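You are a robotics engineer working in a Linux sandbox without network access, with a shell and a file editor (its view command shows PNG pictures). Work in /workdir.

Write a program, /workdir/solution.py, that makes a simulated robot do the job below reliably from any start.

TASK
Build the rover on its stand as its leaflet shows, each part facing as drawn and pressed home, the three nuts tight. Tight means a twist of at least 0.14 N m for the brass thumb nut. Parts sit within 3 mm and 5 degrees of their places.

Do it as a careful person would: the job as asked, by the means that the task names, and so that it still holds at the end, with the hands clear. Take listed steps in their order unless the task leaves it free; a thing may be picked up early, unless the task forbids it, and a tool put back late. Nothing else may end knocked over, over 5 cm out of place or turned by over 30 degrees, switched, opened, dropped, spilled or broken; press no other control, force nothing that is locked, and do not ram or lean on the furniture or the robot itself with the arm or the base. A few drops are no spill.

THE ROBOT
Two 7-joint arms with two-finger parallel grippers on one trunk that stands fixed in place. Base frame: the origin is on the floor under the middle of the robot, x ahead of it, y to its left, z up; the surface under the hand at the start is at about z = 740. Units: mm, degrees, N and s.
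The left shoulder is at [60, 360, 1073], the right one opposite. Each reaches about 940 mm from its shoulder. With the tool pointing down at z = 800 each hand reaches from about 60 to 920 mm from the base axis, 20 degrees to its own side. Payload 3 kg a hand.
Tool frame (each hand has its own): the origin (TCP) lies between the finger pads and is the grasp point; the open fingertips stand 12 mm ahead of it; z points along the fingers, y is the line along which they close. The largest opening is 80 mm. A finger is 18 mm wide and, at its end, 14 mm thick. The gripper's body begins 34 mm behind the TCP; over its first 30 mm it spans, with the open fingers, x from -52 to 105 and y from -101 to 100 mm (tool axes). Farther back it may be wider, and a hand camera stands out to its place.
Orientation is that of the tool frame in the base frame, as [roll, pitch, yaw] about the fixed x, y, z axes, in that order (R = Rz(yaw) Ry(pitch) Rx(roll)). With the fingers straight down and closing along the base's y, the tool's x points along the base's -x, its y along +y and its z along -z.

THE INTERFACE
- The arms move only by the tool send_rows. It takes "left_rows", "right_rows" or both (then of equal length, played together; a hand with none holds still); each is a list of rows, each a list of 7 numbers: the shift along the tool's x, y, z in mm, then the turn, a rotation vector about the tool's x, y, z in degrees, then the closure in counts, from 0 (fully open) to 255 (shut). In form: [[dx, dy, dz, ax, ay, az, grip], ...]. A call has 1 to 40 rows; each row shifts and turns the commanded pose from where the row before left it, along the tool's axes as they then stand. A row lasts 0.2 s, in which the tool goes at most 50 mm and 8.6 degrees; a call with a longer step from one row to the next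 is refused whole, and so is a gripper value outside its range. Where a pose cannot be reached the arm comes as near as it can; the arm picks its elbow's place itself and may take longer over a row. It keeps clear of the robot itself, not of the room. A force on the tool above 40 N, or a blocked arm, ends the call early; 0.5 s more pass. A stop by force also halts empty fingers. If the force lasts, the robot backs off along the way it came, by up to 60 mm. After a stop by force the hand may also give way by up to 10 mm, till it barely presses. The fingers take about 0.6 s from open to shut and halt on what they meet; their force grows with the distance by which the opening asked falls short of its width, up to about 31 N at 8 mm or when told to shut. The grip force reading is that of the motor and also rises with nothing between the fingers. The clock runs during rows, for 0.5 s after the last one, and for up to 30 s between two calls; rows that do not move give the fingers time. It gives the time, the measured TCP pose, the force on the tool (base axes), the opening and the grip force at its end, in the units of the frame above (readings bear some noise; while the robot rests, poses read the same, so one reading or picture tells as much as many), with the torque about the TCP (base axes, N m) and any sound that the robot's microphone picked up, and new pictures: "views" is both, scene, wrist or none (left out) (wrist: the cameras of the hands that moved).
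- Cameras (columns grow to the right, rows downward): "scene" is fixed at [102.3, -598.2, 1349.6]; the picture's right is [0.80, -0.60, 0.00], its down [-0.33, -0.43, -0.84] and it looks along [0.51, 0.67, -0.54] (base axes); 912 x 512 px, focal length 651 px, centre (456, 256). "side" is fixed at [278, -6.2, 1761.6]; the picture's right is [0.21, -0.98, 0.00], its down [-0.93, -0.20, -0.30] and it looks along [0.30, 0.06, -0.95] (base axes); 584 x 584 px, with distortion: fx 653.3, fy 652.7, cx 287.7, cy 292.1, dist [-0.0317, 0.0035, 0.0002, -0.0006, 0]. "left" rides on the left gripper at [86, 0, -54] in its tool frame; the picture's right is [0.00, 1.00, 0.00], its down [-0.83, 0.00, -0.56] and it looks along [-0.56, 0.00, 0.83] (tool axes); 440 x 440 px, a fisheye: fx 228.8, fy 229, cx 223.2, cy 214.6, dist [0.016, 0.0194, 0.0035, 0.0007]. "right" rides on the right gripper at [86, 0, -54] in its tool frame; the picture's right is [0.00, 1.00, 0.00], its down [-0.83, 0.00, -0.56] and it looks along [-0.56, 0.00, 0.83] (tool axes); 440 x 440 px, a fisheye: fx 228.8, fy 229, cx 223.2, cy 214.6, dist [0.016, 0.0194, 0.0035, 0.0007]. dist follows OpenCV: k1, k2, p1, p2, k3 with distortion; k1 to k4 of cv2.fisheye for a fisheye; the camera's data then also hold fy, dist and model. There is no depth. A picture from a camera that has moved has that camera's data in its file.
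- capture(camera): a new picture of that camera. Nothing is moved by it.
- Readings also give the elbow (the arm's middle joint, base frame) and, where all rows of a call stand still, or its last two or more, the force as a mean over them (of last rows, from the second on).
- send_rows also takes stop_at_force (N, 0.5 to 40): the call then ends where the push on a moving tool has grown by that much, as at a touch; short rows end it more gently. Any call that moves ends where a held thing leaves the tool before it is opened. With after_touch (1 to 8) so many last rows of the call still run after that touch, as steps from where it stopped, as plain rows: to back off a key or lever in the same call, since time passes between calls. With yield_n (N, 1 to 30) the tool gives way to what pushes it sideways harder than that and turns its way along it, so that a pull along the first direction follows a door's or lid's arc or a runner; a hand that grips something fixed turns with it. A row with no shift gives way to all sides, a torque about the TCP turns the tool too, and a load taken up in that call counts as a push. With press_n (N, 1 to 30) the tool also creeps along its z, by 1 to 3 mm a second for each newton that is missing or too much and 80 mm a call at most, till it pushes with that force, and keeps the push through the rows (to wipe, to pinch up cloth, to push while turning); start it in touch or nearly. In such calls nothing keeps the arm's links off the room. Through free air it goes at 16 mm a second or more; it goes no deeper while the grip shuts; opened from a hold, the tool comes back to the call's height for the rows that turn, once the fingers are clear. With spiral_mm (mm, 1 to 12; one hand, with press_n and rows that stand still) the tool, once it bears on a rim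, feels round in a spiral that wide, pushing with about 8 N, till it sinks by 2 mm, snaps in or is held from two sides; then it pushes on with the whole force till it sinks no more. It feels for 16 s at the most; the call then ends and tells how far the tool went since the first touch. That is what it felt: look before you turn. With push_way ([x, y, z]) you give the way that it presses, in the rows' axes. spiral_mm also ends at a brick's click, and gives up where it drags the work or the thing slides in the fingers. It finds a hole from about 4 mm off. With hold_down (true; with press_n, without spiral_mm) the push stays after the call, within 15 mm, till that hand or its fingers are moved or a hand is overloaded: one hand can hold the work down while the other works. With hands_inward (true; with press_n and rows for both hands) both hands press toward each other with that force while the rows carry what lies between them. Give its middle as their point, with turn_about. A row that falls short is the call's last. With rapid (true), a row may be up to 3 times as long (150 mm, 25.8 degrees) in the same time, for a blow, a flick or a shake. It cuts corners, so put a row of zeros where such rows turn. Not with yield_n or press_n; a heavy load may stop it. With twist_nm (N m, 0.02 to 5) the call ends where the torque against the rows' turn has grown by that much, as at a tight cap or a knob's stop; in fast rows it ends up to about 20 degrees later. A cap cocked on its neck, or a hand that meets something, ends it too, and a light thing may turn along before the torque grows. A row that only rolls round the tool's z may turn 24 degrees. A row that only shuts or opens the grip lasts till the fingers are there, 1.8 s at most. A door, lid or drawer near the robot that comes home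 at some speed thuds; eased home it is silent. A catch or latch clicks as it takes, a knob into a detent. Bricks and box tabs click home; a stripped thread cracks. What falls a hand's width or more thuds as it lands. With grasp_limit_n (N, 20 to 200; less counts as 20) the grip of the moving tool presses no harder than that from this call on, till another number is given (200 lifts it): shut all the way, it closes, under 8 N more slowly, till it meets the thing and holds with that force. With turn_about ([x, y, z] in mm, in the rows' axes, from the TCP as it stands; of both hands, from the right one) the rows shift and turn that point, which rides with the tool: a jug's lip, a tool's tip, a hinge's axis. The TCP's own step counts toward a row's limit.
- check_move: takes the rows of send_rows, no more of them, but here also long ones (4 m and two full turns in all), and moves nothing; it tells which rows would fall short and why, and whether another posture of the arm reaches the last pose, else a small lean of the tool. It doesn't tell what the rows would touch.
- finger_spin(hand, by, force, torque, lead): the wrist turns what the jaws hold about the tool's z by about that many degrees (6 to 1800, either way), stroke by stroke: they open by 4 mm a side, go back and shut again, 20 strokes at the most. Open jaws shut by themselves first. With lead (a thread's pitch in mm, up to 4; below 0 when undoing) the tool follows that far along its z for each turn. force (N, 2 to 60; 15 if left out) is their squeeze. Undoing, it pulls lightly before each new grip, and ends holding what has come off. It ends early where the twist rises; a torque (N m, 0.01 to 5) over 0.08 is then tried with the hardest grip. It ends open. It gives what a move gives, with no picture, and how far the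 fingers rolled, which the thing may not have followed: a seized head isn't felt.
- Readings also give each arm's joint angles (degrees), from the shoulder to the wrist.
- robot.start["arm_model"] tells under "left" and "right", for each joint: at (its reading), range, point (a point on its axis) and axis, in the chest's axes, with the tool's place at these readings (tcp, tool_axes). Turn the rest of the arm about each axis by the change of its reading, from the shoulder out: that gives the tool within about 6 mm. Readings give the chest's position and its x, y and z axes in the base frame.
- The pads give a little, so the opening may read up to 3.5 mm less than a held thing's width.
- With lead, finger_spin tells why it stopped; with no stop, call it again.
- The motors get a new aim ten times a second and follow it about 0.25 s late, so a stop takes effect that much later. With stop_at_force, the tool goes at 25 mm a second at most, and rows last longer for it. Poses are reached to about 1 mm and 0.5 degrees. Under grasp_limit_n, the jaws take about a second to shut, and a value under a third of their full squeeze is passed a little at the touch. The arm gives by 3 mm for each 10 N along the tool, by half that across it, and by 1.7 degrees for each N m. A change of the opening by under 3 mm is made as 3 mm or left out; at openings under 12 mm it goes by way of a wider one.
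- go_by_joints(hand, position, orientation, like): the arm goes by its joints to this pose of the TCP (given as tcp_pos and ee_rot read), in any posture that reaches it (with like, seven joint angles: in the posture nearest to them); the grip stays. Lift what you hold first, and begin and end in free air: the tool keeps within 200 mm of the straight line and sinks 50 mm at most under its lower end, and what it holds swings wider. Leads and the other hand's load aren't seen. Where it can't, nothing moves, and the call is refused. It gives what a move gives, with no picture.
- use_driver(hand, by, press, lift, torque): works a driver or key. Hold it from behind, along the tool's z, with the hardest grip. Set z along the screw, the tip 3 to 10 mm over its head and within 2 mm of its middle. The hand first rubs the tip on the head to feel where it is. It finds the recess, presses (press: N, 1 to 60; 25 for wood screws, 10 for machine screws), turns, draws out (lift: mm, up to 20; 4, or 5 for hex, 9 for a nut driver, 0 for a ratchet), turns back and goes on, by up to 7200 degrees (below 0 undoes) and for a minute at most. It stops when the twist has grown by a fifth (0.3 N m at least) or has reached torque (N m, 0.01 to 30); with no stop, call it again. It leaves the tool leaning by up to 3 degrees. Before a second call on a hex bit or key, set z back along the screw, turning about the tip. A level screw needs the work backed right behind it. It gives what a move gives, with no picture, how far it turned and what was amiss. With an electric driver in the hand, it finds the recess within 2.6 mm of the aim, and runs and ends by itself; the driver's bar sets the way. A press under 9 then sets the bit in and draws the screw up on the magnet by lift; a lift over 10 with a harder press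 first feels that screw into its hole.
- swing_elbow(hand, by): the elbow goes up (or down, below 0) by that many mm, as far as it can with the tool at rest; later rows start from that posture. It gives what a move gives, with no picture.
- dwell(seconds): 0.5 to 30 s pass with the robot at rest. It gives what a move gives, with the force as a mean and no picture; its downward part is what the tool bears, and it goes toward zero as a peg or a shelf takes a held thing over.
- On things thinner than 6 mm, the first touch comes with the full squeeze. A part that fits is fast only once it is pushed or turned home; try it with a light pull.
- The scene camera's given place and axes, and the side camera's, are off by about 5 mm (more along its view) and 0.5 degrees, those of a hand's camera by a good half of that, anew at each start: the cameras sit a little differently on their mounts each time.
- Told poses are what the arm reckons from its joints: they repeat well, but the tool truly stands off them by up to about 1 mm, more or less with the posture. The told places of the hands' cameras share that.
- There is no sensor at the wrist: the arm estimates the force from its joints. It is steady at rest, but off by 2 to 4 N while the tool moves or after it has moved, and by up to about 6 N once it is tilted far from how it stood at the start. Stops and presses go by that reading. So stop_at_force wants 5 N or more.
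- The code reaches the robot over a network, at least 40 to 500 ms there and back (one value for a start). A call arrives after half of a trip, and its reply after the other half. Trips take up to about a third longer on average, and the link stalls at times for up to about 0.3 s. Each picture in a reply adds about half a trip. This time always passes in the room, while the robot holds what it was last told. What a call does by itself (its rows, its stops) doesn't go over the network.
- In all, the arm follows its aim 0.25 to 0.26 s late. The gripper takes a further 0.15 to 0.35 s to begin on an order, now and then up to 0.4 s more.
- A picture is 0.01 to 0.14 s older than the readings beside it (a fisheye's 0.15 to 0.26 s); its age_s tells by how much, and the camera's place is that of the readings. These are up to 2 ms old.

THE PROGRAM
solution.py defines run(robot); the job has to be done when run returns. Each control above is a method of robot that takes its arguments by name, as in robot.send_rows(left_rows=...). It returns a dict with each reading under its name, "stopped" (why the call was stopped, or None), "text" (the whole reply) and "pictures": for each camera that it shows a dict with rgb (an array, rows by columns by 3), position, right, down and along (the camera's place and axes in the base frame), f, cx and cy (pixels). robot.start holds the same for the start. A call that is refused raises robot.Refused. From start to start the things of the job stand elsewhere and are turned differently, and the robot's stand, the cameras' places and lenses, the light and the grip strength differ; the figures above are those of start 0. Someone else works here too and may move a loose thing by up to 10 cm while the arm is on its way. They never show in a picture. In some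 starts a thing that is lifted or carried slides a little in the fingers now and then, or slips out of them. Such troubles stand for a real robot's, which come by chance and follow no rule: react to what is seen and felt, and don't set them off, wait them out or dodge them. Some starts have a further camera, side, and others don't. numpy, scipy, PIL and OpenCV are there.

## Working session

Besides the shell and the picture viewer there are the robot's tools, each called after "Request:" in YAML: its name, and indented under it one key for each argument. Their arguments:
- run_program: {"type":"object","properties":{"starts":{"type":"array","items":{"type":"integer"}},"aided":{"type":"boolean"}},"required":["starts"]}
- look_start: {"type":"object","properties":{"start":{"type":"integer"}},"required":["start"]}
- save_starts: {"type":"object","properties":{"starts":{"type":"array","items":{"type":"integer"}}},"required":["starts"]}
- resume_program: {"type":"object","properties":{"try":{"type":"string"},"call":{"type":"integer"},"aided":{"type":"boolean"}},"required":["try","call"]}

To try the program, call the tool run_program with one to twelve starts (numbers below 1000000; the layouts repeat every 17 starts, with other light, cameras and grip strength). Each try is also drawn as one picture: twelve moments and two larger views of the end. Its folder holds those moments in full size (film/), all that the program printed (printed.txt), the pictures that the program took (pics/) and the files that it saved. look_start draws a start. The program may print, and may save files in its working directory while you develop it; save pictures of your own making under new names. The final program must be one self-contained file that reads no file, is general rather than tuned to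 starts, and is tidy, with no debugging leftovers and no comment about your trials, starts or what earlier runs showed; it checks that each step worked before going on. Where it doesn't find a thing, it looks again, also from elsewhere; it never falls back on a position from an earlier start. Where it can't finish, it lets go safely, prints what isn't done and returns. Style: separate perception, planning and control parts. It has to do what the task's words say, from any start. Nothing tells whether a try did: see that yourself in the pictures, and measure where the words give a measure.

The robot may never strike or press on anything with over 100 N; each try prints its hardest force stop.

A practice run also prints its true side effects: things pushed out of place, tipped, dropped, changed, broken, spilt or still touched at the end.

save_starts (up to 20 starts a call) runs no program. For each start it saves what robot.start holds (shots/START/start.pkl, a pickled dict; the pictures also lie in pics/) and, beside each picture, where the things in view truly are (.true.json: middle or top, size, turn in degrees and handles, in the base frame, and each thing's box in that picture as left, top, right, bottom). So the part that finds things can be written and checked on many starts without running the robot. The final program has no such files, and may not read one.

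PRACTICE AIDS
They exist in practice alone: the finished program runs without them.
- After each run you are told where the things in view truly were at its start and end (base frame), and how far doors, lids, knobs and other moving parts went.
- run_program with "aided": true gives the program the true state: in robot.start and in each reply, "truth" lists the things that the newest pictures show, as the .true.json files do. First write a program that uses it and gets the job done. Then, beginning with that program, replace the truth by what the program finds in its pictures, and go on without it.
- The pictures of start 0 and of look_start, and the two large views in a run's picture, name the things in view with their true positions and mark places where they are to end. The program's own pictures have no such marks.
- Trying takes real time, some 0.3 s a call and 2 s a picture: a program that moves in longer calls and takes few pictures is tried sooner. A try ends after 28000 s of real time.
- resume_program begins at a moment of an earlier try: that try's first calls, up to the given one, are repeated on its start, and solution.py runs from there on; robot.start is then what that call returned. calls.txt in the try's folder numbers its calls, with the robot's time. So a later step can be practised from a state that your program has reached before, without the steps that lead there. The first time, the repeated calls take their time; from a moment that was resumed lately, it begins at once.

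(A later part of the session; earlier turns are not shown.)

```bash
cd /workdir && cat src/h_job.py
```

```text
# ----------------------------------------------------------------------------
# Control: the job
# ----------------------------------------------------------------------------


class Builder:
    ATTEMPTS = 20
    THREAD_PITCH, TIGHT = 1.25, 0.14

    def __init__(self, robot):
        self.robot = robot
        self.arms = {side: Arm(robot, side) for side in ("left", "right")}
        _CAMS.update({side: arm.camera for side, arm in self.arms.items()})  #dev
        self.work, self.shunned, self.last_seen, self.thread, self.trouble = None, [], {}, 0.0, ""
        self.chance, self.jolted = np.random.default_rng(0), False

    # Moving about

    def planner(self, without=(), fitted=None):
        relief = Relief(self.work.bench, self.work.scene(without, fitted))
        return Planner({side: arm.linkage for side, arm in self.arms.items()}, relief, self.shunned)

    def use(self, side):
        """One arm, with the other out of its way."""
        for arm in self.arms.values():
            if arm.side != side or arm.askew():
                self.park(arm)
        self.arms[side].parked = False
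        return self.arms[side]

    def park(self, arm):
        if not arm.parked:
            self.travel(arm, tool_pose((430, -arm.linkage.sense * 600, 1030), 180 - arm.linkage.sense * 25))
            arm.straighten()
            arm.parked = True
        return True

    def legs(self, arm, goal):
        if self.work is None:
            return [arm.linkage.sweep(arm.aim, goal, arm.joints[6])]
        points = [HAND_POINTS, finger_points(round(max(arm.width, arm.opening)))]
        points += [carry(arm.load.pose, cloud(arm.load.kind, 4))] if arm.load else []
        return self.planner().route(arm.side, arm.aim, goal, arm.joints[6], np.vstack(points))

    def travel(self, arm, goal):
        for _ in range(3):
            if all(arm.move(*leg, step=45 if len(leg) > 1 else 30) for leg in self.legs(arm, goal)):
                if apart(arm.aim, arm.pose)[0] > 1.3:
                    arm.settle(goal, 1.3)
                return
            if length(arm.force) > 12:
                arm.rise(30)
                break
        raise Setback("the arm fell short")

    def look(self, side, point, yaw=180, tilt=15, ahead=190):
        """A list with a sight of a point, or with none where the arm can't get one."""
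        relief = self.work and self.planner().relief
        for pose in self.arms[side].linkage.vantages(np.asarray(point, float), yaw, tilt, ahead):
            if not relief or relief.room(carry(pose, HAND_POINTS) - 15 * UP, 10) == 10:
                arm = self.use(side)
                self.attempt(self.travel, arm, pose)
                return [Sight(arm.view())]
        return []

    def nearer_side(self, point):
        return min(self.arms, key=lambda side: length(point - self.arms[side].linkage.shoulder) + 40 * self.arms[side].parked)

    def sides(self):
        """Both arms' names, the one at work first."""
        return sorted(self.arms, key=lambda side: self.arms[side].parked)

    # Finding things

    def sweep_bench(self, side, middle):
        """Sights of one arm's side of the bench."""
        sense, spots = -self.arms[side].linkage.sense, ((-30, 100, 290), (60, 190, 190), (-140, 170, 190))
        return sum((self.look(side, (middle[0] + x, middle[1] + sense * y, BENCH_TOP), ahead=ahead) for x, y, ahead in spots), [])

    def look_for_chassis(self):
        for side, (x, y) in itertools.product(self.arms, ((650, 100), (650, 0), (560, 260))):
            spot = x, -self.arms[side].linkage.sense * y, BENCH_TOP
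            for sight in self.look(side, spot, ahead=290):
                guess = find_chassis(sight, spot)
                if guess is not None:
                    return guess
        raise Setback("the chassis isn't found")

    def survey(self):
        guess, sights, close = self.look_for_chassis(), [], []
        for side in self.sides():
            sense, wide = self.arms[side].linkage.sense, self.sweep_bench(side, guess[:3, 3])
            ways = (180 + sense * 90, 0), (180, 0), (180 - sense * 90, 20)
            around = sum((self.look(side, guess[:3, 3], yaw, tilt, 115) for yaw, tilt in ways), [])
            sights, close = sights + wide + around, close + wide[:1] + around
        self.work = Workplace(sights, close, guess)
        log('chassis', six(self.work.chassis), 'stand', six(self.work.stand), [arm.camera.mount for arm in self.arms.values()], self.work.agreement)  #dev
        if self.work.agreement < 0.5:
            raise Setback("the pictures of the chassis don't agree")
        self.work.take_stock(sights, 350)
        if any(self.work.missing(step.kind) for step in STEPS):
            self.work.take_stock(self.sights_of_bench(), 440)
        return True

    def sights_of_bench(self):
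        middle, sights = self.work.stand[:3, 3] + np.r_[self.chance.uniform(-30, 30, 2), 0], []
        for side in self.sides():
            sense = -self.arms[side].linkage.sense
            sights += self.sweep_bench(side, middle)
            for x, y, yaw in (-140, 20, 180), (20, 100, 180 - sense * 70), (-30, 300, 180):
                sights += self.look(side, (middle[0] + x, middle[1] + sense * y, BENCH_TOP), yaw, 10, 150)
        return sights

    def sights_around(self, point, ahead):
        side, yaws = self.nearer_side(point), np.array([180, 110, 250]) + self.chance.uniform(-15, 15)
        sights = sum((self.look(side, point, yaw, 10, ahead) for yaw in yaws), [])
        for sight in sights:
            self.work.bench.trim(sight)
        return sights

    def discover(self, kind, sights, middle, reach):
        """The best match for a part within reach of a point, and the sights that show it.  A doubtful one gets a closer look."""
        find = self.work.search(sights, kind, middle, reach)
        if 0.4 < find.score < self.work.SURE:
            sights = self.sights_around(find.centre, 90)
            find = self.work.search(sights, kind, find.centre, 40, find)
        log('discover', kind, find.score, find.centre, 'up', find.pose[2, :3].round(2).tolist(), 'yaw', heading(find.pose[:3, 0]), 'fallen', find.fallen)  #dev
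        [keep('discover', sight.view, [(SHAPES[kind], find.pose)]) for sight in sights[-3:]]  #dev
        return find, sights

    def look_for(self, kind):
        """Search where a part was last seen and, unless it is clearly there, all over the bench."""
        work, matches = self.work, []
        if kind in self.last_seen:
            spot = np.r_[self.last_seen.pop(kind)[:2], BENCH_TOP]
            matches.append(self.discover(kind, self.sights_around(spot, 170), spot, 190))
        if not any(find.score > work.CLEAR for find, _ in matches):
            matches.append(self.discover(kind, self.sights_of_bench(), work.stand[:3, 3], 450))
        find, sights = max(matches, key=lambda match: match[0].score)
        if find.score > work.LIKE + 0.06 * find.fallen:
            return work.add(find, sights)
        work.impostors = [(name, pose) for name, pose in work.impostors if name != kind]
        return None

    def lose(self, find, suspect=False):
        """Forget a part's place.  A suspect that never matched well is taken for something else."""
        self.work.loose.remove(find)
        self.last_seen[find.kind] = find.centre
        if suspect and find.score < 0.7 and not find.fallen:
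            self.work.impostors.append((find.kind, find.pose))

    def check_neighbours(self, arm, find):
        view = arm.view()
        sight = Sight(view)
        for other in self.work.loose[:]:
            near = other is not find and apart(other.pose, find.pose)[0] < 200
            if near and sight.worth(SHAPES[other.kind], other.pose) > 0 and not self.work.confirm(other, view):
                self.lose(other)

    def check_stock(self):
        """Look the bench over again for loose parts that have left their places."""
        sights = self.sights_of_bench()
        for find in self.work.loose[:]:
            seen = settled(sights, find.kind, [find.pose])
            log('check stock', find.kind, seen.score, apart(seen.pose, find.pose)[0])  #dev
            if seen.score < self.work.LIKE or apart(seen.pose, find.pose)[0] > 5:
                self.lose(find)

    # Taking, carrying and setting down

    def ways(self, step):
        """The further poses that the tool takes at a seat, as changes in the base frame."""
        if step.kind == "nut":
            return [spun(np.eye(4), self.work.seat(step)[:3, 3], angle) for angle in (-30, -60)]
        return [shift(*-self.work.way(step) * (step.entry + 8))] if step.kind == "wheel" else []

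    def choose(self, step):
        """A loose part, its transfer, and whether that leads straight to the step's seat.  A fallen part comes first."""
        for find in self.work.loose:
            if find.fallen:
                picks = self.planner().picks(find.kind, find.pose)
                return find, self.planner([find]).righting(find.kind, picks, self.chance.integers(360)), False
        options, seat, ways = [], self.work.seat(step), self.ways(step)
        for find in sorted(self.work.finds(step.kind), key=merit, reverse=True):
            doubt, planner = 20 * max(0.0, 0.72 - find.score), self.planner([find])
            limit = min([cost for cost, *_ in options], default=math.inf) - doubt
            transfer = planner.transfer(step.kind, find.pose, seat, ways, limit)
            options.append((transfer.cost + doubt, find, transfer, planner))
        _, find, transfer, planner = min(options, key=first)
        if transfer.cost > (12 if step.kind == "wheel" else 3):
            relay = planner.relay(step.kind, find.pose, seat, ways, transfer.cost - 2)
            if relay.cost < math.inf:
                return find, relay, False
        return find, transfer, True

    def take(self, find, transfer):
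        """Look at a loose part, close the fingers on it, and check the hold."""
        arm, grasp, pick, planned = self.use(transfer.side), transfer.grasp, transfer.pick, find.pose
        log('take', find.kind, find.pose[:3, 3], transfer.side, f'cost {transfer.cost:.1f} tilt {grasp.tilt} rough {grasp.rough} width {grasp.width:.1f} pick {pick.cost:.1f} open {pick.opening:.0f} place {transfer.place.cost:.1f}', np.round(arm.linkage.posture(pick.tool)), np.round(arm.linkage.posture(transfer.place.tool)))  #dev
        arm.opening = pick.opening
        self.travel(arm, raised(pick.tool, Planner.LOOK_HEIGHT))
        view = arm.view()
        if not self.work.confirm(find, view) and (not find.fallen or Sight(view).worth(SHAPES[find.kind], find.pose) > 0):
            self.shunned += [pick.tool] if find.fallen else []
            self.lose(find, True)
            raise Setback("the part isn't where it was")
        change, (distance, angle) = find.pose @ inverse(planned), apart(planned, find.pose)
        if distance > 5 or angle > 6:
            raise Setback("the part has moved")
        tool = change @ pick.tool
        arm.move(raised(tool, 42), step=8)
        if not arm.feel(tool, 5) and apart(arm.pose, tool)[0] > 3:
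            self.shunned.append(tool)
            arm.rise()
            self.check_neighbours(arm, find)
            raise Setback("something is in the way of the hand")
        seen = self.work.sighting(find, arm.view(), 2)
        if seen.score < 0.45 or apart(seen.pose, find.pose)[0] > 5.5:
            self.shunned.append(tool)
            arm.rise()
            raise Setback("the part isn't between the fingers")
        arm.jaws(0, 2)
        least, most = (-math.inf, 5) if grasp.rough else (-2.8, 1.2)
        if arm.empty or not least < arm.width - grasp.width < most:
            self.shunned.append(tool)
            self.lose(find, arm.empty)
            arm.let_go(pick.opening)
            arm.rise()
            self.check_neighbours(arm, find)
            raise Setback("the fingers didn't close on the part")
        x, _, z = (inverse(arm.pose) @ change @ pick.part @ grasp.pose)[:3, 3]
        load = Load(find.kind, grasp, find.pose, shift(x, 0, z) @ inverse(grasp.pose), arm.view())
        keep('taken', load.view, [(SHAPES[load.kind], load.view.tool @ load.pose)])  #dev
        self.work.loose.remove(find)
        arm.load = load
        arm.rise(35)
        return arm

    def check_hold(self, arm):
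        """See whether the load has slid in the fingers, and by how much."""
        load, view = arm.load, arm.view()
        slide, score = slide_between(load.view, view, SHAPES[load.kind], load.pose_as_taken)
        load.pose = slide @ load.pose_as_taken
        log('  slide', six(shift(z=-7) @ slide @ shift(z=7))[[0, 2, 4]], 'score', score, 'width', view.width, load.view.width); keep('hover', view, [(SHAPES[load.kind], view.tool @ load.pose)])  #dev
        if score < 0.18 or abs(view.width - load.view.width) > 2.5:
            raise Setback("the part sits badly in the fingers")

    def set_down(self, arm, hold):
        """Lower the load till it rests, let go, and see how it lies."""
        find = Find(arm.load.kind, hold.part, 1.0)
        self.travel(arm, raised(hold.tool, 30))
        arm.feel(raised(hold.tool, -6), 4)
        arm.let_go(max(hold.opening, arm.width + 6))
        self.last_seen[find.kind] = find.centre
        arm.rise(80)
        self.look_for(find.kind)

    def put_aside(self, arm):
        """Set the load down where there is room, however it sits in the fingers."""
        load, planner = arm.load, self.planner()
        grasp = Grasp(inverse(load.pose), arm.width + 1, rough=True)
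        stops = [load.origin] if load.kind == "wheel" else [load.origin] + sum(planner.stops(load.kind), [])
        hold = min((planner.hold(arm.side, grasp, lookalikes(load.kind, stop), planner.PICK_GAPS) for stop in stops), key=price)
        if hold.cost == math.inf:
            hold = Hold(0, load.origin, load.origin @ load.grasp.pose, arm.width + 10)
        self.set_down(arm, hold)

    def move_away(self, find):
        """Take a loose part to a free spot from which it can be fitted later."""
        step = [step for step in STEPS if step.kind == find.kind][-1]
        relay = self.planner([find]).relay(find.kind, find.pose, self.work.seat(step))
        log('move away', find.kind, relay.cost)  #dev
        if relay.cost < math.inf:
            self.set_down(self.take(find, relay), relay.place)
        return relay.cost < math.inf

    def clear_the_way(self):
        """Move those parts now that the growing rover would hem in."""
        turns = {step.kind: index for index, step in enumerate(STEPS) if step.kind not in ("battery", "wheel")}
        for find in self.work.loose[:]:
            if find in self.work.loose and find.kind in turns and apart(find.pose, self.work.stand)[0] < 200:
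                if not self.planner([find], STEPS[:turns[find.kind]]).picks(find.kind, find.pose, 7):
                    self.attempt(self.move_away, find)
                    self.empty_hands()

    def unblock(self, find):
        """Move a neighbour that keeps the hand from a part; failing that, have the part looked at afresh."""
        others = [other for other in self.work.loose if other is not find and other.kind != "wheel"]
        for other in sorted(others, key=lambda other: apart(other.pose, find.pose)[0])[:3]:
            if self.planner([find, other]).picks(find.kind, find.pose) and self.move_away(other):
                return
        self.lose(find, True)

    # Fitting parts

    def depth(self, arm, step):
        """How far the load still is from its seat, along the way that it goes in."""
        seat, load = (carry(pose, centre_of_mass(step.kind)) for pose in (self.work.seat(step), arm.pose @ arm.load.pose))
        return (seat - load) @ self.work.way(step)

    def offer(self, arm, step, place):
        """Bring the load just before its seat, allowing for how it sits in the fingers."""
        way, hover = self.work.way(step), step.entry + (8 if step.kind == "wheel" else 14)
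        goal = place.part @ inverse(arm.load.pose)
        if apart(arm.aim, goal)[0] > hover + 6 or apart(arm.aim, goal)[1] > 5:
            self.travel(arm, moved(goal, -way * hover))
        self.check_hold(arm)
        goal = place.part @ inverse(arm.load.pose)
        if max(apart(goal, place.tool)) > 3:
            grasp, planner = Grasp(inverse(arm.load.pose), arm.load.grasp.width), self.planner()
            hold = planner.hold(arm.side, grasp, lookalikes(step.kind, self.work.seat(step)), planner.RELEASE_GAPS, self.ways(step))
            log('  replanned hold', hold.cost, place.cost)  #dev
            if hold.cost > place.cost + 3:
                raise Setback("the part has slid too far in the fingers")
            place, goal = hold, hold.tool
            if max(apart(arm.aim, moved(goal, -way * hover))) > 10:
                self.travel(arm, moved(goal, -way * hover))
        arm.move(moved(goal, -way * hover))
        if not arm.feel(moved(goal, -way * (step.entry + 3)), 4) and self.depth(arm, step) > step.entry + 4.5:
            arm.move(moved(goal, -way * hover), step=6)
            raise Setback("something is in the way of the part")
        arm.settle(moved(goal, -way * (step.entry + 3)))
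        return place

    def enter(self, arm, step):
        """Feel the load into its socket or onto its stud, and press it home.  Tells whether it is there."""
        way = self.work.way(step)
        for _ in range(2):
            arm.feel(moved(arm.aim, way * (self.depth(arm, step) + 3)))
            log('  felt', step.name, self.depth(arm, step))  #dev
            if self.depth(arm, step) > step.inside - 0.5 and not arm.snapped:
                arm.spiral(way, 14 if step.snaps else 8, 3.5)
                log('  spiral', step.name, self.depth(arm, step), 'lateral', six(inverse(self.work.seat(step)) @ arm.pose @ arm.load.pose)[:3], arm.snapped)  #dev
            depth = self.depth(arm, step)
            if step.snaps and (depth < step.inside + 1.2 or arm.snapped):
                arm.push(way, (14, 20, 24, 28, 31, 31))
                log('  pressed', step.name, self.depth(arm, step), arm.snapped)  #dev
                return arm.snapped
            if depth < step.inside or depth > step.entry - 3:
                return depth < step.inside
        return False

    def insert(self, arm, step, place):
        arm.snapped, way = False, self.work.way(step)
        for _ in range(3):
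            place = self.offer(arm, step, place)
            if self.enter(arm, step):
                break
            if not arm.feel(moved(arm.aim, way * (self.depth(arm, step) - step.entry - 8)), 4) and self.depth(arm, step) < 1.5:
                break
        else:
            self.jolted = True
            raise Setback("the part doesn't go in")
        if step.kind == "nut":
            self.thread = step.entry
            arm.move(raised(arm.aim, -1.5))
            arm.circle((arm.pose @ arm.load.pose)[:3, 3], 60)
        arm.let_go(place.opening)
        self.work.fitted.append(step)
        if step.kind == "wheel":
            self.jolted = True
            arm.move(moved(arm.aim, -way * (step.entry + 8)), step=7)
        arm.rise()

    def fit(self, step):
        """Take a part to its seat, or at least one stage nearer."""
        for kind in list(self.last_seen):
            if self.work.missing(kind) > 0:
                self.look_for(kind)
        if not self.work.finds(step.kind):
            self.look_for(step.kind)
        if not self.work.finds(step.kind):
            raise Setback("the part isn't found")
        find, transfer, direct = self.choose(step)
        if transfer.cost == math.inf:
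            self.unblock(find)
            raise Setback("there is no way to take the part")
        arm = self.take(find, transfer)
        if direct:
            self.insert(arm, step, transfer.place)
        else:
            self.set_down(arm, transfer.place)

    def reseat(self):
        """Where the rover rides on the stand's tabs, ease it back in, holding it by the part that was fitted last."""
        work, self.jolted = self.work, False
        for step in work.fitted[-1:] * 4:
            pose = work.rover_pose(self.sights_around(work.chassis[:3, 3], 130))
            if leaning("chassis", pose) < 1.25:
                return
            grip = self.planner(fitted=work.fitted[:-1]).grip(step.kind, work.seat(step))
            log('reseat', step.name, grip.cost)  #dev
            if grip.cost == math.inf:
                return
            arm, home, downhill = self.use(grip.side), grip.pick.tool, unit(across(pose[:3, 2], UP))
            tool, arm.opening = pose @ inverse(work.chassis) @ home, grip.pick.opening
            self.travel(arm, raised(tool, 40))
            if arm.feel(tool, 4):
                arm.jaws(0, 2)
                slide = across(work.chassis[:3, 3] - pose[:3, 3], UP) + 1.5 * downhill
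                arm.move(moved(tool, slide), moved(home, downhill - UP), home, step=1, rest=1)
                arm.let_go(grip.pick.opening)
            arm.rise()

    def check_seat(self, step, within):
        """How far a fitted part is seen from its seat, if at all.  One that turns up elsewhere counts as loose again."""
        work, side, seat = self.work, self.sides()[0], self.work.seat(step)[:3, 3]
        error = work.at_seat(self.arms[side].view(), step)
        for yaw in 180, 120, 240:
            if error is None or length(error) > within:
                errors = [work.at_seat(sight.view, step) for sight in self.look(self.nearer_side(seat), seat, yaw, ahead=110)]
                error = min((other for other in [error] + errors if other is not None), key=length, default=None)
        if error is None or (step.lies_loose and length(error) > within):
            work.fitted.remove(step)
            self.last_seen[step.kind] = seat
            find = self.attempt(self.look_for, step.kind)
            if find:
                if work.strays(find, step):
                    raise Setback("the part didn't stay in its place")
                work.loose.remove(find)
            work.fitted.append(step)
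        return error

    def tighten(self, step):
        """Run a nut down stroke by stroke, and on till it has borne the twist asked for several times running."""
        centre = self.work.seat(step)[:3, 3]
        stroke = self.planner().stroke(centre)
        if stroke.cost == math.inf:
            raise Setback("there is no way to turn the nut")
        log('stroke', stroke.cost, stroke.side, stroke.grasp.tilt, stroke.start, stroke.arc)  #dev
        arm, grasp, firm = self.use(stroke.side), stroke.grasp, 0
        start = shift(*centre) @ turn(z=stroke.start) @ grasp.pose

        def swing(angle, sink=0.0):
            if grasp.tilt:
                arm.circle(centre, angle, sink)
            else:
                arm.move(raised(arm.aim, -sink / 2))
                arm.roll(angle)

        def level():
            return np.clip(self.thread - 0.7, 0, None)

        arm.opening = grasp.width + 6
        self.travel(arm, raised(start, level() + 25))
        free, self.thread = arm.feel(raised(start, level()), 4), max(self.thread, 0)
        while free and self.thread > -6:
            arm.settle(raised(start, level()), 0.6)
            arm.jaws(0)
            if abs(arm.width - grasp.width + 1) > 2:
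                break
            if self.thread <= 0:
                firm = 0 if arm.circle(centre, 40, 0.3, twist_nm=self.TIGHT) else firm + 1
                log('  twist test', firm)  #dev
            turned, arc = wrap(heading(start[:3, 1]) - heading(arm.aim[:3, 1])), min(stroke.arc, 90) if firm else stroke.arc
            height, self.thread = level(), self.thread - self.THREAD_PITCH * arc / 360
            swing(max(arc - turned, 5), height - level() + 0.3)
            held = arm.torque[2]  #dev
            arm.let_go(grasp.width + 6)
            log('  twist', held - arm.torque[2], 'thread', self.thread)  #dev
            swing(-arc)
            if firm >= 3 and (grasp.tilt or arm.spin_tight(self.TIGHT + 0.01, self.THREAD_PITCH)):
                arm.rise()
                return
        arm.let_go(grasp.width + 6)
        arm.rise()
        raise Setback("the nut doesn't get tight")

    def finish(self, step):
        """Check a fitted part, and do up a nut."""
        if step.kind == "nut":
            self.check_seat(step, step.entry + 2)
            self.tighten(step)
        within = 2 if step.kind == "deck" else 3
        error = self.check_seat(step, within)
        if error is None or length(error) > within:
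            self.thread, self.jolted = 0.0 if error is None else error[2], True
            raise Setback("the part isn't seen in its place")
        return True

    # The whole job

    def attempt(self, action, *arguments):
        """What an action gives, or None after a setback, a refused call or a fit that has no solution."""
        try:
            return action(*arguments)
        except (Setback, self.robot.Refused, ValueError, cv2.error) as setback:
            isinstance(setback, Setback) or print(__import__('traceback').format_exc())  #dev
            log('SETBACK', setback); print(f'setback [{_LOG[1]}]', getattr(arguments[-1] if arguments else 0, 'name', ''), setback)  #dev
            self.trouble = str(setback)
            return None

    def empty_hands(self):
        for arm in self.arms.values():
            for _ in range(3):
                if arm.load and not arm.empty:
                    self.attempt(self.put_aside, arm)
            if arm.load:
                self.last_seen[arm.load.kind], arm.load = arm.pose[:3, 3], None
                if not arm.empty:
                    arm.feel(placed(arm.aim, np.r_[arm.aim[:2, 3], BENCH_TOP]), 5)
                    arm.let_go(arm.width + 10)
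                    arm.rise()

    def do(self, step):
        """Whether a step has been done and checked."""
        checks = 3 if step.kind == "nut" else 2
        for count in range(self.ATTEMPTS):
            self.empty_hands()
            if self.jolted:
                self.attempt(self.reseat)
            if step not in self.work.fitted:
                if count % 5 == 4:
                    self.attempt(self.check_stock)
                self.attempt(self.fit, step)
            elif self.attempt(self.finish, step):
                return True
            elif step in self.work.fitted:
                checks -= 1
                if not checks:
                    break
        return False

    def build(self):
        if any(self.attempt(self.survey) for _ in range(2)):
            self.clear_the_way()
            for step in STEPS:
                log('=====', step.name)  #dev
                if not self.do(step):
                    if step not in self.work.fitted:
                        break
                    print(f"Not sure of the {step.name}: {self.trouble}.")
                log('DONE', step.name, True)  #dev
        left = [step.name for step in STEPS if self.work is None or step not in self.work.fitted]
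        if left:
            print(f"Not done: {', '.join(left)} ({self.trouble}).")
        self.empty_hands()
        for side in self.sides():
            self.attempt(self.park, self.arms[side])


def run(robot):
    Builder(robot).build()
```

```bash
cd /workdir && cat src/g_arm.py src/e_work.py
```

```text
# ----------------------------------------------------------------------------
# Control: one arm
# ----------------------------------------------------------------------------


class Setback(Exception):
    """Something didn't go as planned; the step can be tried again."""


class Load:
    """A part in a hand: where it came from, its pose in the tool's frame, and the view of it as it was taken."""

    def __init__(self, kind, grasp, origin, pose, view):
        self.kind, self.grasp, self.origin, self.view = kind, grasp, origin, view
        self.pose = self.pose_as_taken = pose


class Arm:
    """One arm with its hand and camera.  aim is the pose that the rows sent so far add up to."""

    PLAIN = [0, -20, 0, 140, 0, 60, 0]

    def __init__(self, robot, side):
        self.robot, self.side = robot, side
        self.linkage = Linkage(robot.start, side)
        self.camera = Camera(robot.start["pictures"][side])
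        self.snapped, self.parked, self.load = False, False, None
        self._read(robot.start)
        self.aim, self.opening = self.pose.copy(), 80.0

    def _read(self, reply):
        self.reply = reply
        self.pose = shift(*reply[self.side + "_tcp_pos"])
        self.pose[:3, :3] = Rotation.from_euler("xyz", reply[self.side + "_ee_rot"], degrees=True).as_matrix()
        self.width = reply[self.side + "_gripper_width"]
        self.force = np.array(reply[self.side + "_ft_force"], float)
        self.torque = np.array(reply[self.side + "_torque"], float)
        self.joints = reply[self.side + "_joint angles"]
        self.snapped |= "snap" in reply["text"].partition("heard")[2]
        return reply

    @property
    def empty(self):
        return self.width < 2

    def _rows(self, poses, step):
        """Rows of tenths of a mm or degree, each with the aim that it leads to."""
        rows, aim, last = [], self.aim, self.aim
        for pose in poses:
            way = six(inverse(last) @ pose)
            count = math.ceil(max(length(way[:3]) / step, length(way[3:]) / 8.3) - 0.004)
            for share in range(1, count + 1):
                row = np.round(six(inverse(aim) @ last @ nudge(way * share / count)), 1)
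                aim = aim @ nudge(row)
                rows.append((row, aim))
            last = pose if count else last
        return rows

    def _send(self, rows, rest, bearing=False, **options):
        rows = rows + [(np.zeros(6), rows[-1][1] if rows else self.aim)] * rest
        for start in range(0, len(rows), 40):
            batch = rows[start:start + 40]
            grip = int(np.clip(round(255 * (1 - self.opening / 80)), 0, 255))
            numbers = [[float(value) for value in row] + [grip] for row, _ in batch]
            reply = self._read(self.robot.send_rows(**{self.side + "_rows": numbers}, **options))
            distance, angle = apart(batch[-1][1], self.pose)
            short = bool(reply["stopped"]) or (not bearing and (distance > 6 or angle > 4))
            log_call(self, len(batch), options, distance, angle)  #dev
            self.aim = self.pose.copy() if short or "press_n" in options else batch[-1][1]
            if self.load and "left the tool" in str(reply["stopped"]) and not self.empty:
                self.move(rest=4)
            if self.load and self.empty:
                raise Setback("the part slipped out of the fingers")
            if short:
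                return False
        return True

    def move(self, *poses, step=45.0, rest=0, **options):
        """Go through the poses and stand still for some rows.  Tells whether the last pose was reached."""
        return self._send(self._rows(poses, step), rest, **options)

    def roll(self, angle):
        """Turn about the tool's own z, which may go faster than other turns."""
        count = math.ceil(abs(angle) / 23.5)
        row = np.array([0, 0, 0, 0, 0, round(angle / count, 1)])
        return self._send([(row, self.aim @ nudge(row * (n + 1))) for n in range(count)], 0)

    def circle(self, centre, angle, sink=0.0, **options):
        """Turn clockwise about the upright through a point, sinking a little on the way."""
        shares = np.linspace(0, 1, math.ceil(abs(angle) / (4 if options else 8)) + 1)[1:]
        return self.move(*(raised(spun(self.aim, centre, -angle * share), -sink * share) for share in shares), **options)

    def rise(self, height=Planner.LOOK_HEIGHT):
        """Go up; empty fingers first slide off along their pads."""
        clear = moved(self.aim, 12 * (UP if self.load else unit(across(UP, self.aim[:3, 1]))))
        self.move(clear, raised(clear, height - 12), step=12)

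    def settle(self, goal, within=0.35):
        """Go to a pose in free air, then take out what the joints' friction leaves."""
        reached = self.move(goal, step=12, rest=1)
        for _ in range(2):
            if reached and max(apart(self.pose, goal)) > within:
                self.aim = self.pose.copy()
                reached = self.move(goal, rest=1)
        return reached

    def feel(self, goal, step=3):
        """Go slowly toward a pose.  A touch counts when it is felt twice at one place.  Tells whether the way was free."""
        touched = None
        for _ in range(5):
            if self.move(goal, step=step, stop_at_force=7):
                return True
            if touched is not None and apart(touched, self.pose)[0] < 1.5:
                break
            touched = self.pose
        return False

    def spiral(self, way, force, width):
        """Feel round for a hole, pushing along a way."""
        self.move(rest=3, press_n=force, spiral_mm=width, push_way=[float(value) for value in way @ self.pose[:3, :3]])

    def push(self, way, forces):
        """Bear straight along a way with one force after another till something snaps, then ease off."""
        idle, free = self.force, True
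        for force in forces:
            missing = force * way + self.force - idle
            free = self.move(moved(self.aim, 0.15 * missing + 0.22 * (missing @ way) * way), step=3, rest=1, bearing=True)
            if self.snapped or not free:
                break
        if free:
            self.move(placed(self.aim, self.pose[:3, 3]), step=5, rest=1)

    def spin_tight(self, torque, pitch):
        """Whether the nut between the open fingers comes to bear a twist about the tool's z."""
        reply = self._read(self.robot.finger_spin(hand=self.side, by=120, force=30, torque=torque, lead=pitch))
        log_call(self, 0, {'spin': 1}, 0, 0)  #dev
        self.aim = self.pose.copy()
        return "torque" in str(reply["stopped"])

    def jaws(self, opening, rest=1):
        self.opening = opening
        self.move(rest=rest)

    def let_go(self, opening):
        held, self.load = self.width, None
        for more in 0, 3, 6:
            self.jaws(min(max(opening, held + 3) + more, 80), 2)
            if self.width > held + 1.8:
                return

    def askew(self):
        """Whether the elbow or the wrist has wandered far from its plain posture."""
        return abs(self.joints[2]) > 45 or abs(self.joints[4]) > 115

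    def straighten(self):
        if abs(self.joints[2]) > 25 or abs(self.joints[4]) > 60:
            position, orientation = (self.reply[self.side + name] for name in ("_tcp_pos", "_ee_rot"))
            with contextlib.suppress(self.robot.Refused):
                self._read(self.robot.go_by_joints(hand=self.side, position=position, orientation=orientation, like=self.PLAIN))
                log_call(self, 0, {'joints': 1}, 0, 0)  #dev
                self.aim = self.pose.copy()

    def view(self):
        self.move(rest=1)
        reply = self.robot.capture(camera=self.side)
        count_picture()  #dev
        return View(self.camera, reply["pictures"][self.side], self.pose, self.width)
# ----------------------------------------------------------------------------
# Perception: what is known of the workplace, and how pictures bring it up to date
# ----------------------------------------------------------------------------


def starting_pose(kind):
    return shift(z=BENCH_TOP + CRADLE_HEIGHT * (kind == "wheel"))


def covers(kind, pose, point, margin):
    """Whether a point lies over a thing."""
    level = spun(pose, pose[:3, 3], -heading(pose[:3, 0]))
    outline = carry(level, cloud(kind, 12))[:, :2]
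    point = carry(level @ inverse(pose), point)[:2]
    return bool((outline.min(0) - margin < point).all() and (point < outline.max(0) + margin).all())


def hub_outward(sights, pose):
    """A wheel's pose, turned round if its hub is seen on the other face."""
    vote = 0.0
    for sight in sights:
        eye = carry(inverse(pose), sight.view.pose[:3, 3])
        face = carry(pose @ shift(y=9.5 * np.sign(eye[1])) @ turn(x=90), grid((0, 0), 9, 0, 1.5))
        orange, clear = sight.sample(sight.classes[..., CLASSES.index("orange")], face)
        vote += np.sign(eye[1]) * (eye[1] / length(eye) ** 2) ** 2 * clear.min() * (min(orange.mean() / 255, 0.2) - 0.08)
    return pose @ turn(z=180) if vote > 0 else pose


def find_chassis(sight, middle):
    places = guesses([sight], "chassis", [shift(z=BENCH_TOP + CHASSIS_HEIGHT)], middle, 400, 1)
    finds = [settled([sight], "chassis", poses) for poses in places]
    log('chassis', [(round(f.score, 2), f.pose[:3, 3]) for f in finds])  #dev
    return max(finds, key=merit).pose if any(find.score > 0.6 for find in finds) else None


def find_mount(camera, sights, guess):
    """Set roughly how far a camera is off its told place, from the chassis's size and place in sights from several sides.

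    Gives the chassis's pose as that camera then sees it."""
    trials, shape = [], SHAPES["chassis"]
    for offset in range(-21, 22, 3):
        camera.mount = np.array([0, 0, offset, 0, 0, 0], float)
        matches = [sight.match(shape, sight.match(shape, guess, 30)[1], 4) for sight in sights]
        trials.append((sum(score for score, _ in matches), camera.mount, [pose[:3, 3] for _, pose in matches]))
    _, camera.mount, places = max(trials, key=first)
    slopes = []
    for sight, place in zip(sights, places):
        axes, ray = sight.view.pose[:3, :2], place - sight.view.pose[:3, 3]
        slopes.append(np.c_[np.eye(2), np.outer(ray[:2], axes[2]) / ray[2] - axes[:2]])
    wanted = np.concatenate([place[:2] for place in places] + [(0, 0)])
    x, y, *camera.mount[:2] = np.linalg.lstsq(np.vstack(slopes + [np.eye(4)[2:] / 4]), wanted, rcond=None)[0]
    log('mount', camera.mount, [round(trial[0] / len(sights), 2) for trial in trials], x, y)  #dev
    return placed(guess, (x, y, guess[2, 3]))


class Workplace:
    """The rover as far as it is built, and the things around it."""

    BIG_TO_SMALL = "deck", "bumper", "yellow motor", "blue motor", "wheel", "battery", "sensor", "radio", "driver", "nut", "sleeve"
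    LIKE, CLEAR, SURE = 0.58, 0.78, 0.88

    def __init__(self, sights, close, guess):
        """Fitting the chassis and its stand to close sights from several sides also tells how the cameras are mounted."""
        for camera in dict.fromkeys(sight.view.camera for sight in close):
            guess = find_mount(camera, [sight for sight in close if sight.view.camera is camera], guess)
        bodies = [Body(SHAPES[kind], guess, (5, 5, 0.05, 0.02, 0.02, 3)) for kind in ("chassis", "stand")]
        refine([sight.view for sight in close], bodies, levels=(3, 2, 2, 1, 1, 1, 1, 0.5, 0.5, 0.5, 0, 0, 0), mounts=True)
        self.chassis, self.stand = (body.pose for body in bodies)
        self.agreement = min(sight.likeness(SHAPES["chassis"], self.chassis, [(SHAPES["stand"], self.stand)]) for sight in close)
        self.bench = Bench(sights, self.stand[:3, 3])
        self.bench.account_for("stand", self.stand)
        self.fitted, self.loose, self.cradles, self.impostors = [], [], [], []

    def seat(self, step):
        return self.chassis @ step.seat

    def way(self, step):
        return self.chassis[:3, :3] @ step.way

    def scene(self, without=(), fitted=None):
        """Kinds and poses of all known things."""
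        parts = [(step.kind, self.seat(step)) for step in (self.fitted if fitted is None else fitted)]
        return [("stand", self.stand), ("chassis", self.chassis)] + parts + self._unbuilt(without)

    def _unbuilt(self, without=()):
        return [("cradle", pose) for pose in self.cradles] + [(find.kind, find.pose) for find in self.loose if find not in without]

    @staticmethod
    def _shapes_near(pose, scene):
        return [(SHAPES[kind], other) for kind, other in scene if length(other[:3, 3] - pose[:3, 3]) < 170]

    def finds(self, kind):
        return [find for find in self.loose if find.kind == kind]

    def missing(self, kind):
        return sum(step.kind == kind and step not in self.fitted for step in STEPS) - len(self.finds(kind))

    def may_lie_at(self, kind, point, width):
        """Whether a part is to be looked for at a point, up to width on either side of the stand."""
        return (abs(point[1] - self.stand[1, 3]) < width and self.bench.is_open(point)
                and all(name != kind or length((point - pose[:3, 3])[:2]) > 20 for name, pose in self.impostors))

    def take_stock(self, sights, width):
        """Search some sights for the parts whose places aren't known, standing as they were laid out."""
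        def allowed(point):
            known = [("chassis", self.chassis)] + [(other.kind, other.pose) for other in self.loose]
            return self.may_lie_at(kind, point, width) and not any(covers(name, pose, point, 5) for name, pose in known)

        for kind in (kind for kind in self.BIG_TO_SMALL if self.missing(kind) > 0):
            count, shape = self.missing(kind), "cradled wheel" if kind == "wheel" else kind
            places = guesses(sights, shape, [starting_pose(kind)], self.stand[:3, 3], width + 20, count, allowed)
            finds = sorted((settled(sights, shape, poses) for poses in places), key=merit, reverse=True)
            log('stock', kind, [(round(float(f.score), 2), f.pose[:2, 3].round().tolist(), round(heading(f.pose[:3, 0]))) for f in finds])  #dev
            for find in finds:
                if find.score > self.LIKE and self.missing(kind) > 0 and allowed(find.pose[:3, 3]):
                    self.add(Find(kind, find.pose, find.score), sights)
                    self.cradles += [find.pose] if kind == "wheel" else []

    def search(self, sights, kind, middle, reach, hunch=None):
        """The best match for a part that may have fallen: on any of its sides, on the bench or on top of the rover."""
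        def allowed(point):
            return self.may_lie_at(kind, point, 440) and covers("stand", self.stand, point, 20 if level else -15) == bool(level)

        scene, finds = self.scene(), [Find(kind, shift(*middle), 0.0)]
        twins = [carry(pose, centre_of_mass(kind)) for name, pose in scene if name == kind]
        if hunch:
            finds.append(settled(sights, kind, [hunch.pose], self._shapes_near(hunch.pose, scene), 5 * hunch.fallen))
            log('  hunch', kind, finds[-1].score, finds[-1].centre)  #dev
            finds[-1].score -= 0.05 * hunch.fallen
            if finds[-1].score > self.SURE:
                return finds[-1]
        for sight in sights:
            sight.discount([(SHAPES[name], pose) for name, pose in scene])
        sides = rests(kind)[:1 if kind == "deck" else None] + [starting_pose(kind)] * (kind == "wheel")
        for level in 0, 34, 48, 62:
            lies = [raised(pose, level) for pose in sides]
            places = guesses(sights, kind, lies, middle, reach, 1, allowed)[:2]
            for play, poses in itertools.product((5,) if level else (0, 5), places):
                find = settled(sights, kind, poses, self._shapes_near(poses[0], scene), play)
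                find.score -= (0.01 if find.fallen else 0.02) * play
                log('  search', kind, level, play, len(poses), find.score, find.centre, 'up', find.pose[2, :3].round(2).tolist())  #dev
                if all(length(find.centre - twin) > 10 for twin in twins):
                    finds.append(find)
                    if find.score > self.SURE:
                        return find
        return max(finds, key=merit)

    def add(self, find, sights):
        if find.kind == "wheel":
            find.pose = hub_outward(sights, find.pose)
        self.loose.append(find)
        self.bench.account_for(find.kind, find.pose)
        return find

    def sighting(self, find, view, spread):
        """A loose part, fitted to a close view within some mm of where it was."""
        shape, sight = SHAPES[find.kind], Sight(view)
        others = self._shapes_near(find.pose, self.scene([find]))
        guess = sight.match(shape, find.pose, spread, others)[1] if spread > 2 else find.pose
        spin, play = 0 if stands_on_end(find.kind, guess) else 2 * spread, 0.2 * spread * find.fallen
        body = Body(shape, guess, (spread, spread, play, 2 * play, 2 * play, spin), shift(*carry(guess, centre_of_mass(find.kind))))
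        pose = refine([view], [body], others, (2, 1, 1, 0.5, 0, 0))
        seen = Find(find.kind, hub_outward([sight], pose) if find.kind == "wheel" else pose, sight.likeness(shape, pose, others))
        log('confirm', find.kind, seen.score, six(inverse(find.pose) @ pose)[[0, 1, 5]]); keep('confirm', view, [(shape, pose)] + others)  #dev
        return seen

    def confirm(self, find, view):
        """Whether a loose part is seen near its place, which is then brought up to date."""
        seen = self.sighting(find, view, 6)
        if seen.score > self.LIKE:
            find.pose = seen.pose
        return seen.score > self.LIKE

    def strays(self, find, step):
        """Whether a part that has been found lies clearly off a step's seat."""
        points = centre_of_mass(step.kind)[None] if step.kind in ROUND else cloud(step.kind, 12)
        offsets, way = carry(find.pose, points) - carry(self.seat(step), points), self.way(step)
        aside, along = np.linalg.norm(across(offsets, way), axis=1).mean(), abs(offsets @ way).mean()
        log('strays', aside, along, leaning(step.kind, find.pose))  #dev
        return aside > 5 or along > (4.5 if step.lies_loose else step.entry + 4) or leaning(step.kind, find.pose) > 15

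    def _rover(self, without=None):
        parts = [(SHAPES[step.kind], step.seat) for step in self.fitted if step is not without]
        return merged([(SHAPES["chassis"], np.eye(4))] + parts)

    def rover_pose(self, sights):
        """The chassis's pose afresh, in case the rover has been lifted on its stand."""
        rover, others = Body(self._rover(), self.chassis, (3,) * 6), [(SHAPES["stand"], self.stand)]
        refine([sight.view for sight in sights], [rover], others, (3, 3, 2, 2, 1, 1, 0.5, 0.5, 0))
        log('rover shift', rover.step); [keep('rover', sight.view, [(rover.shape, rover.pose)] + others) for sight in sights[:1]]  #dev
        return rover.pose

    def at_seat(self, view, step):
        """How far from its seat, as a vector, a part is seen on the rover; None where it isn't seen there."""
        shape, seat = SHAPES[step.kind], self.seat(step)
        rover = Body(self._rover(step), self.chassis, (0.8, 0.8, 0.4, 0.05, 0.05, 0.6))
        middle = shift(*cloud(step.kind, 12).mean(0))
        part = Body(shape, seat, (0.4, 0.4, 4, 1, 1, 0) if step.kind == "nut" else (1, 1, 1.5, 2, 2, 2), seat @ middle)
        if step.kind == "nut":
            part.step[2] = 3
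            part.pose = raised(seat, 3)
        others = self._shapes_near(seat, [("stand", self.stand)] + self._unbuilt())
        refine([view], [part, rover], others, (3, 2, 1, 1, 0.5, 0, 0))
        score = Sight(view).likeness(shape, part.pose, others + [(rover.shape, rover.pose)])
        error = (part.pose @ middle - rover.pose @ step.seat @ middle)[:3, 3]
        log('seat', step.name, score, error, 'rover', rover.step); keep('seat', view, [(shape, part.pose), (rover.shape, rover.pose)] + others)  #dev
        return error if score > self.LIKE - 0.03 else None
```

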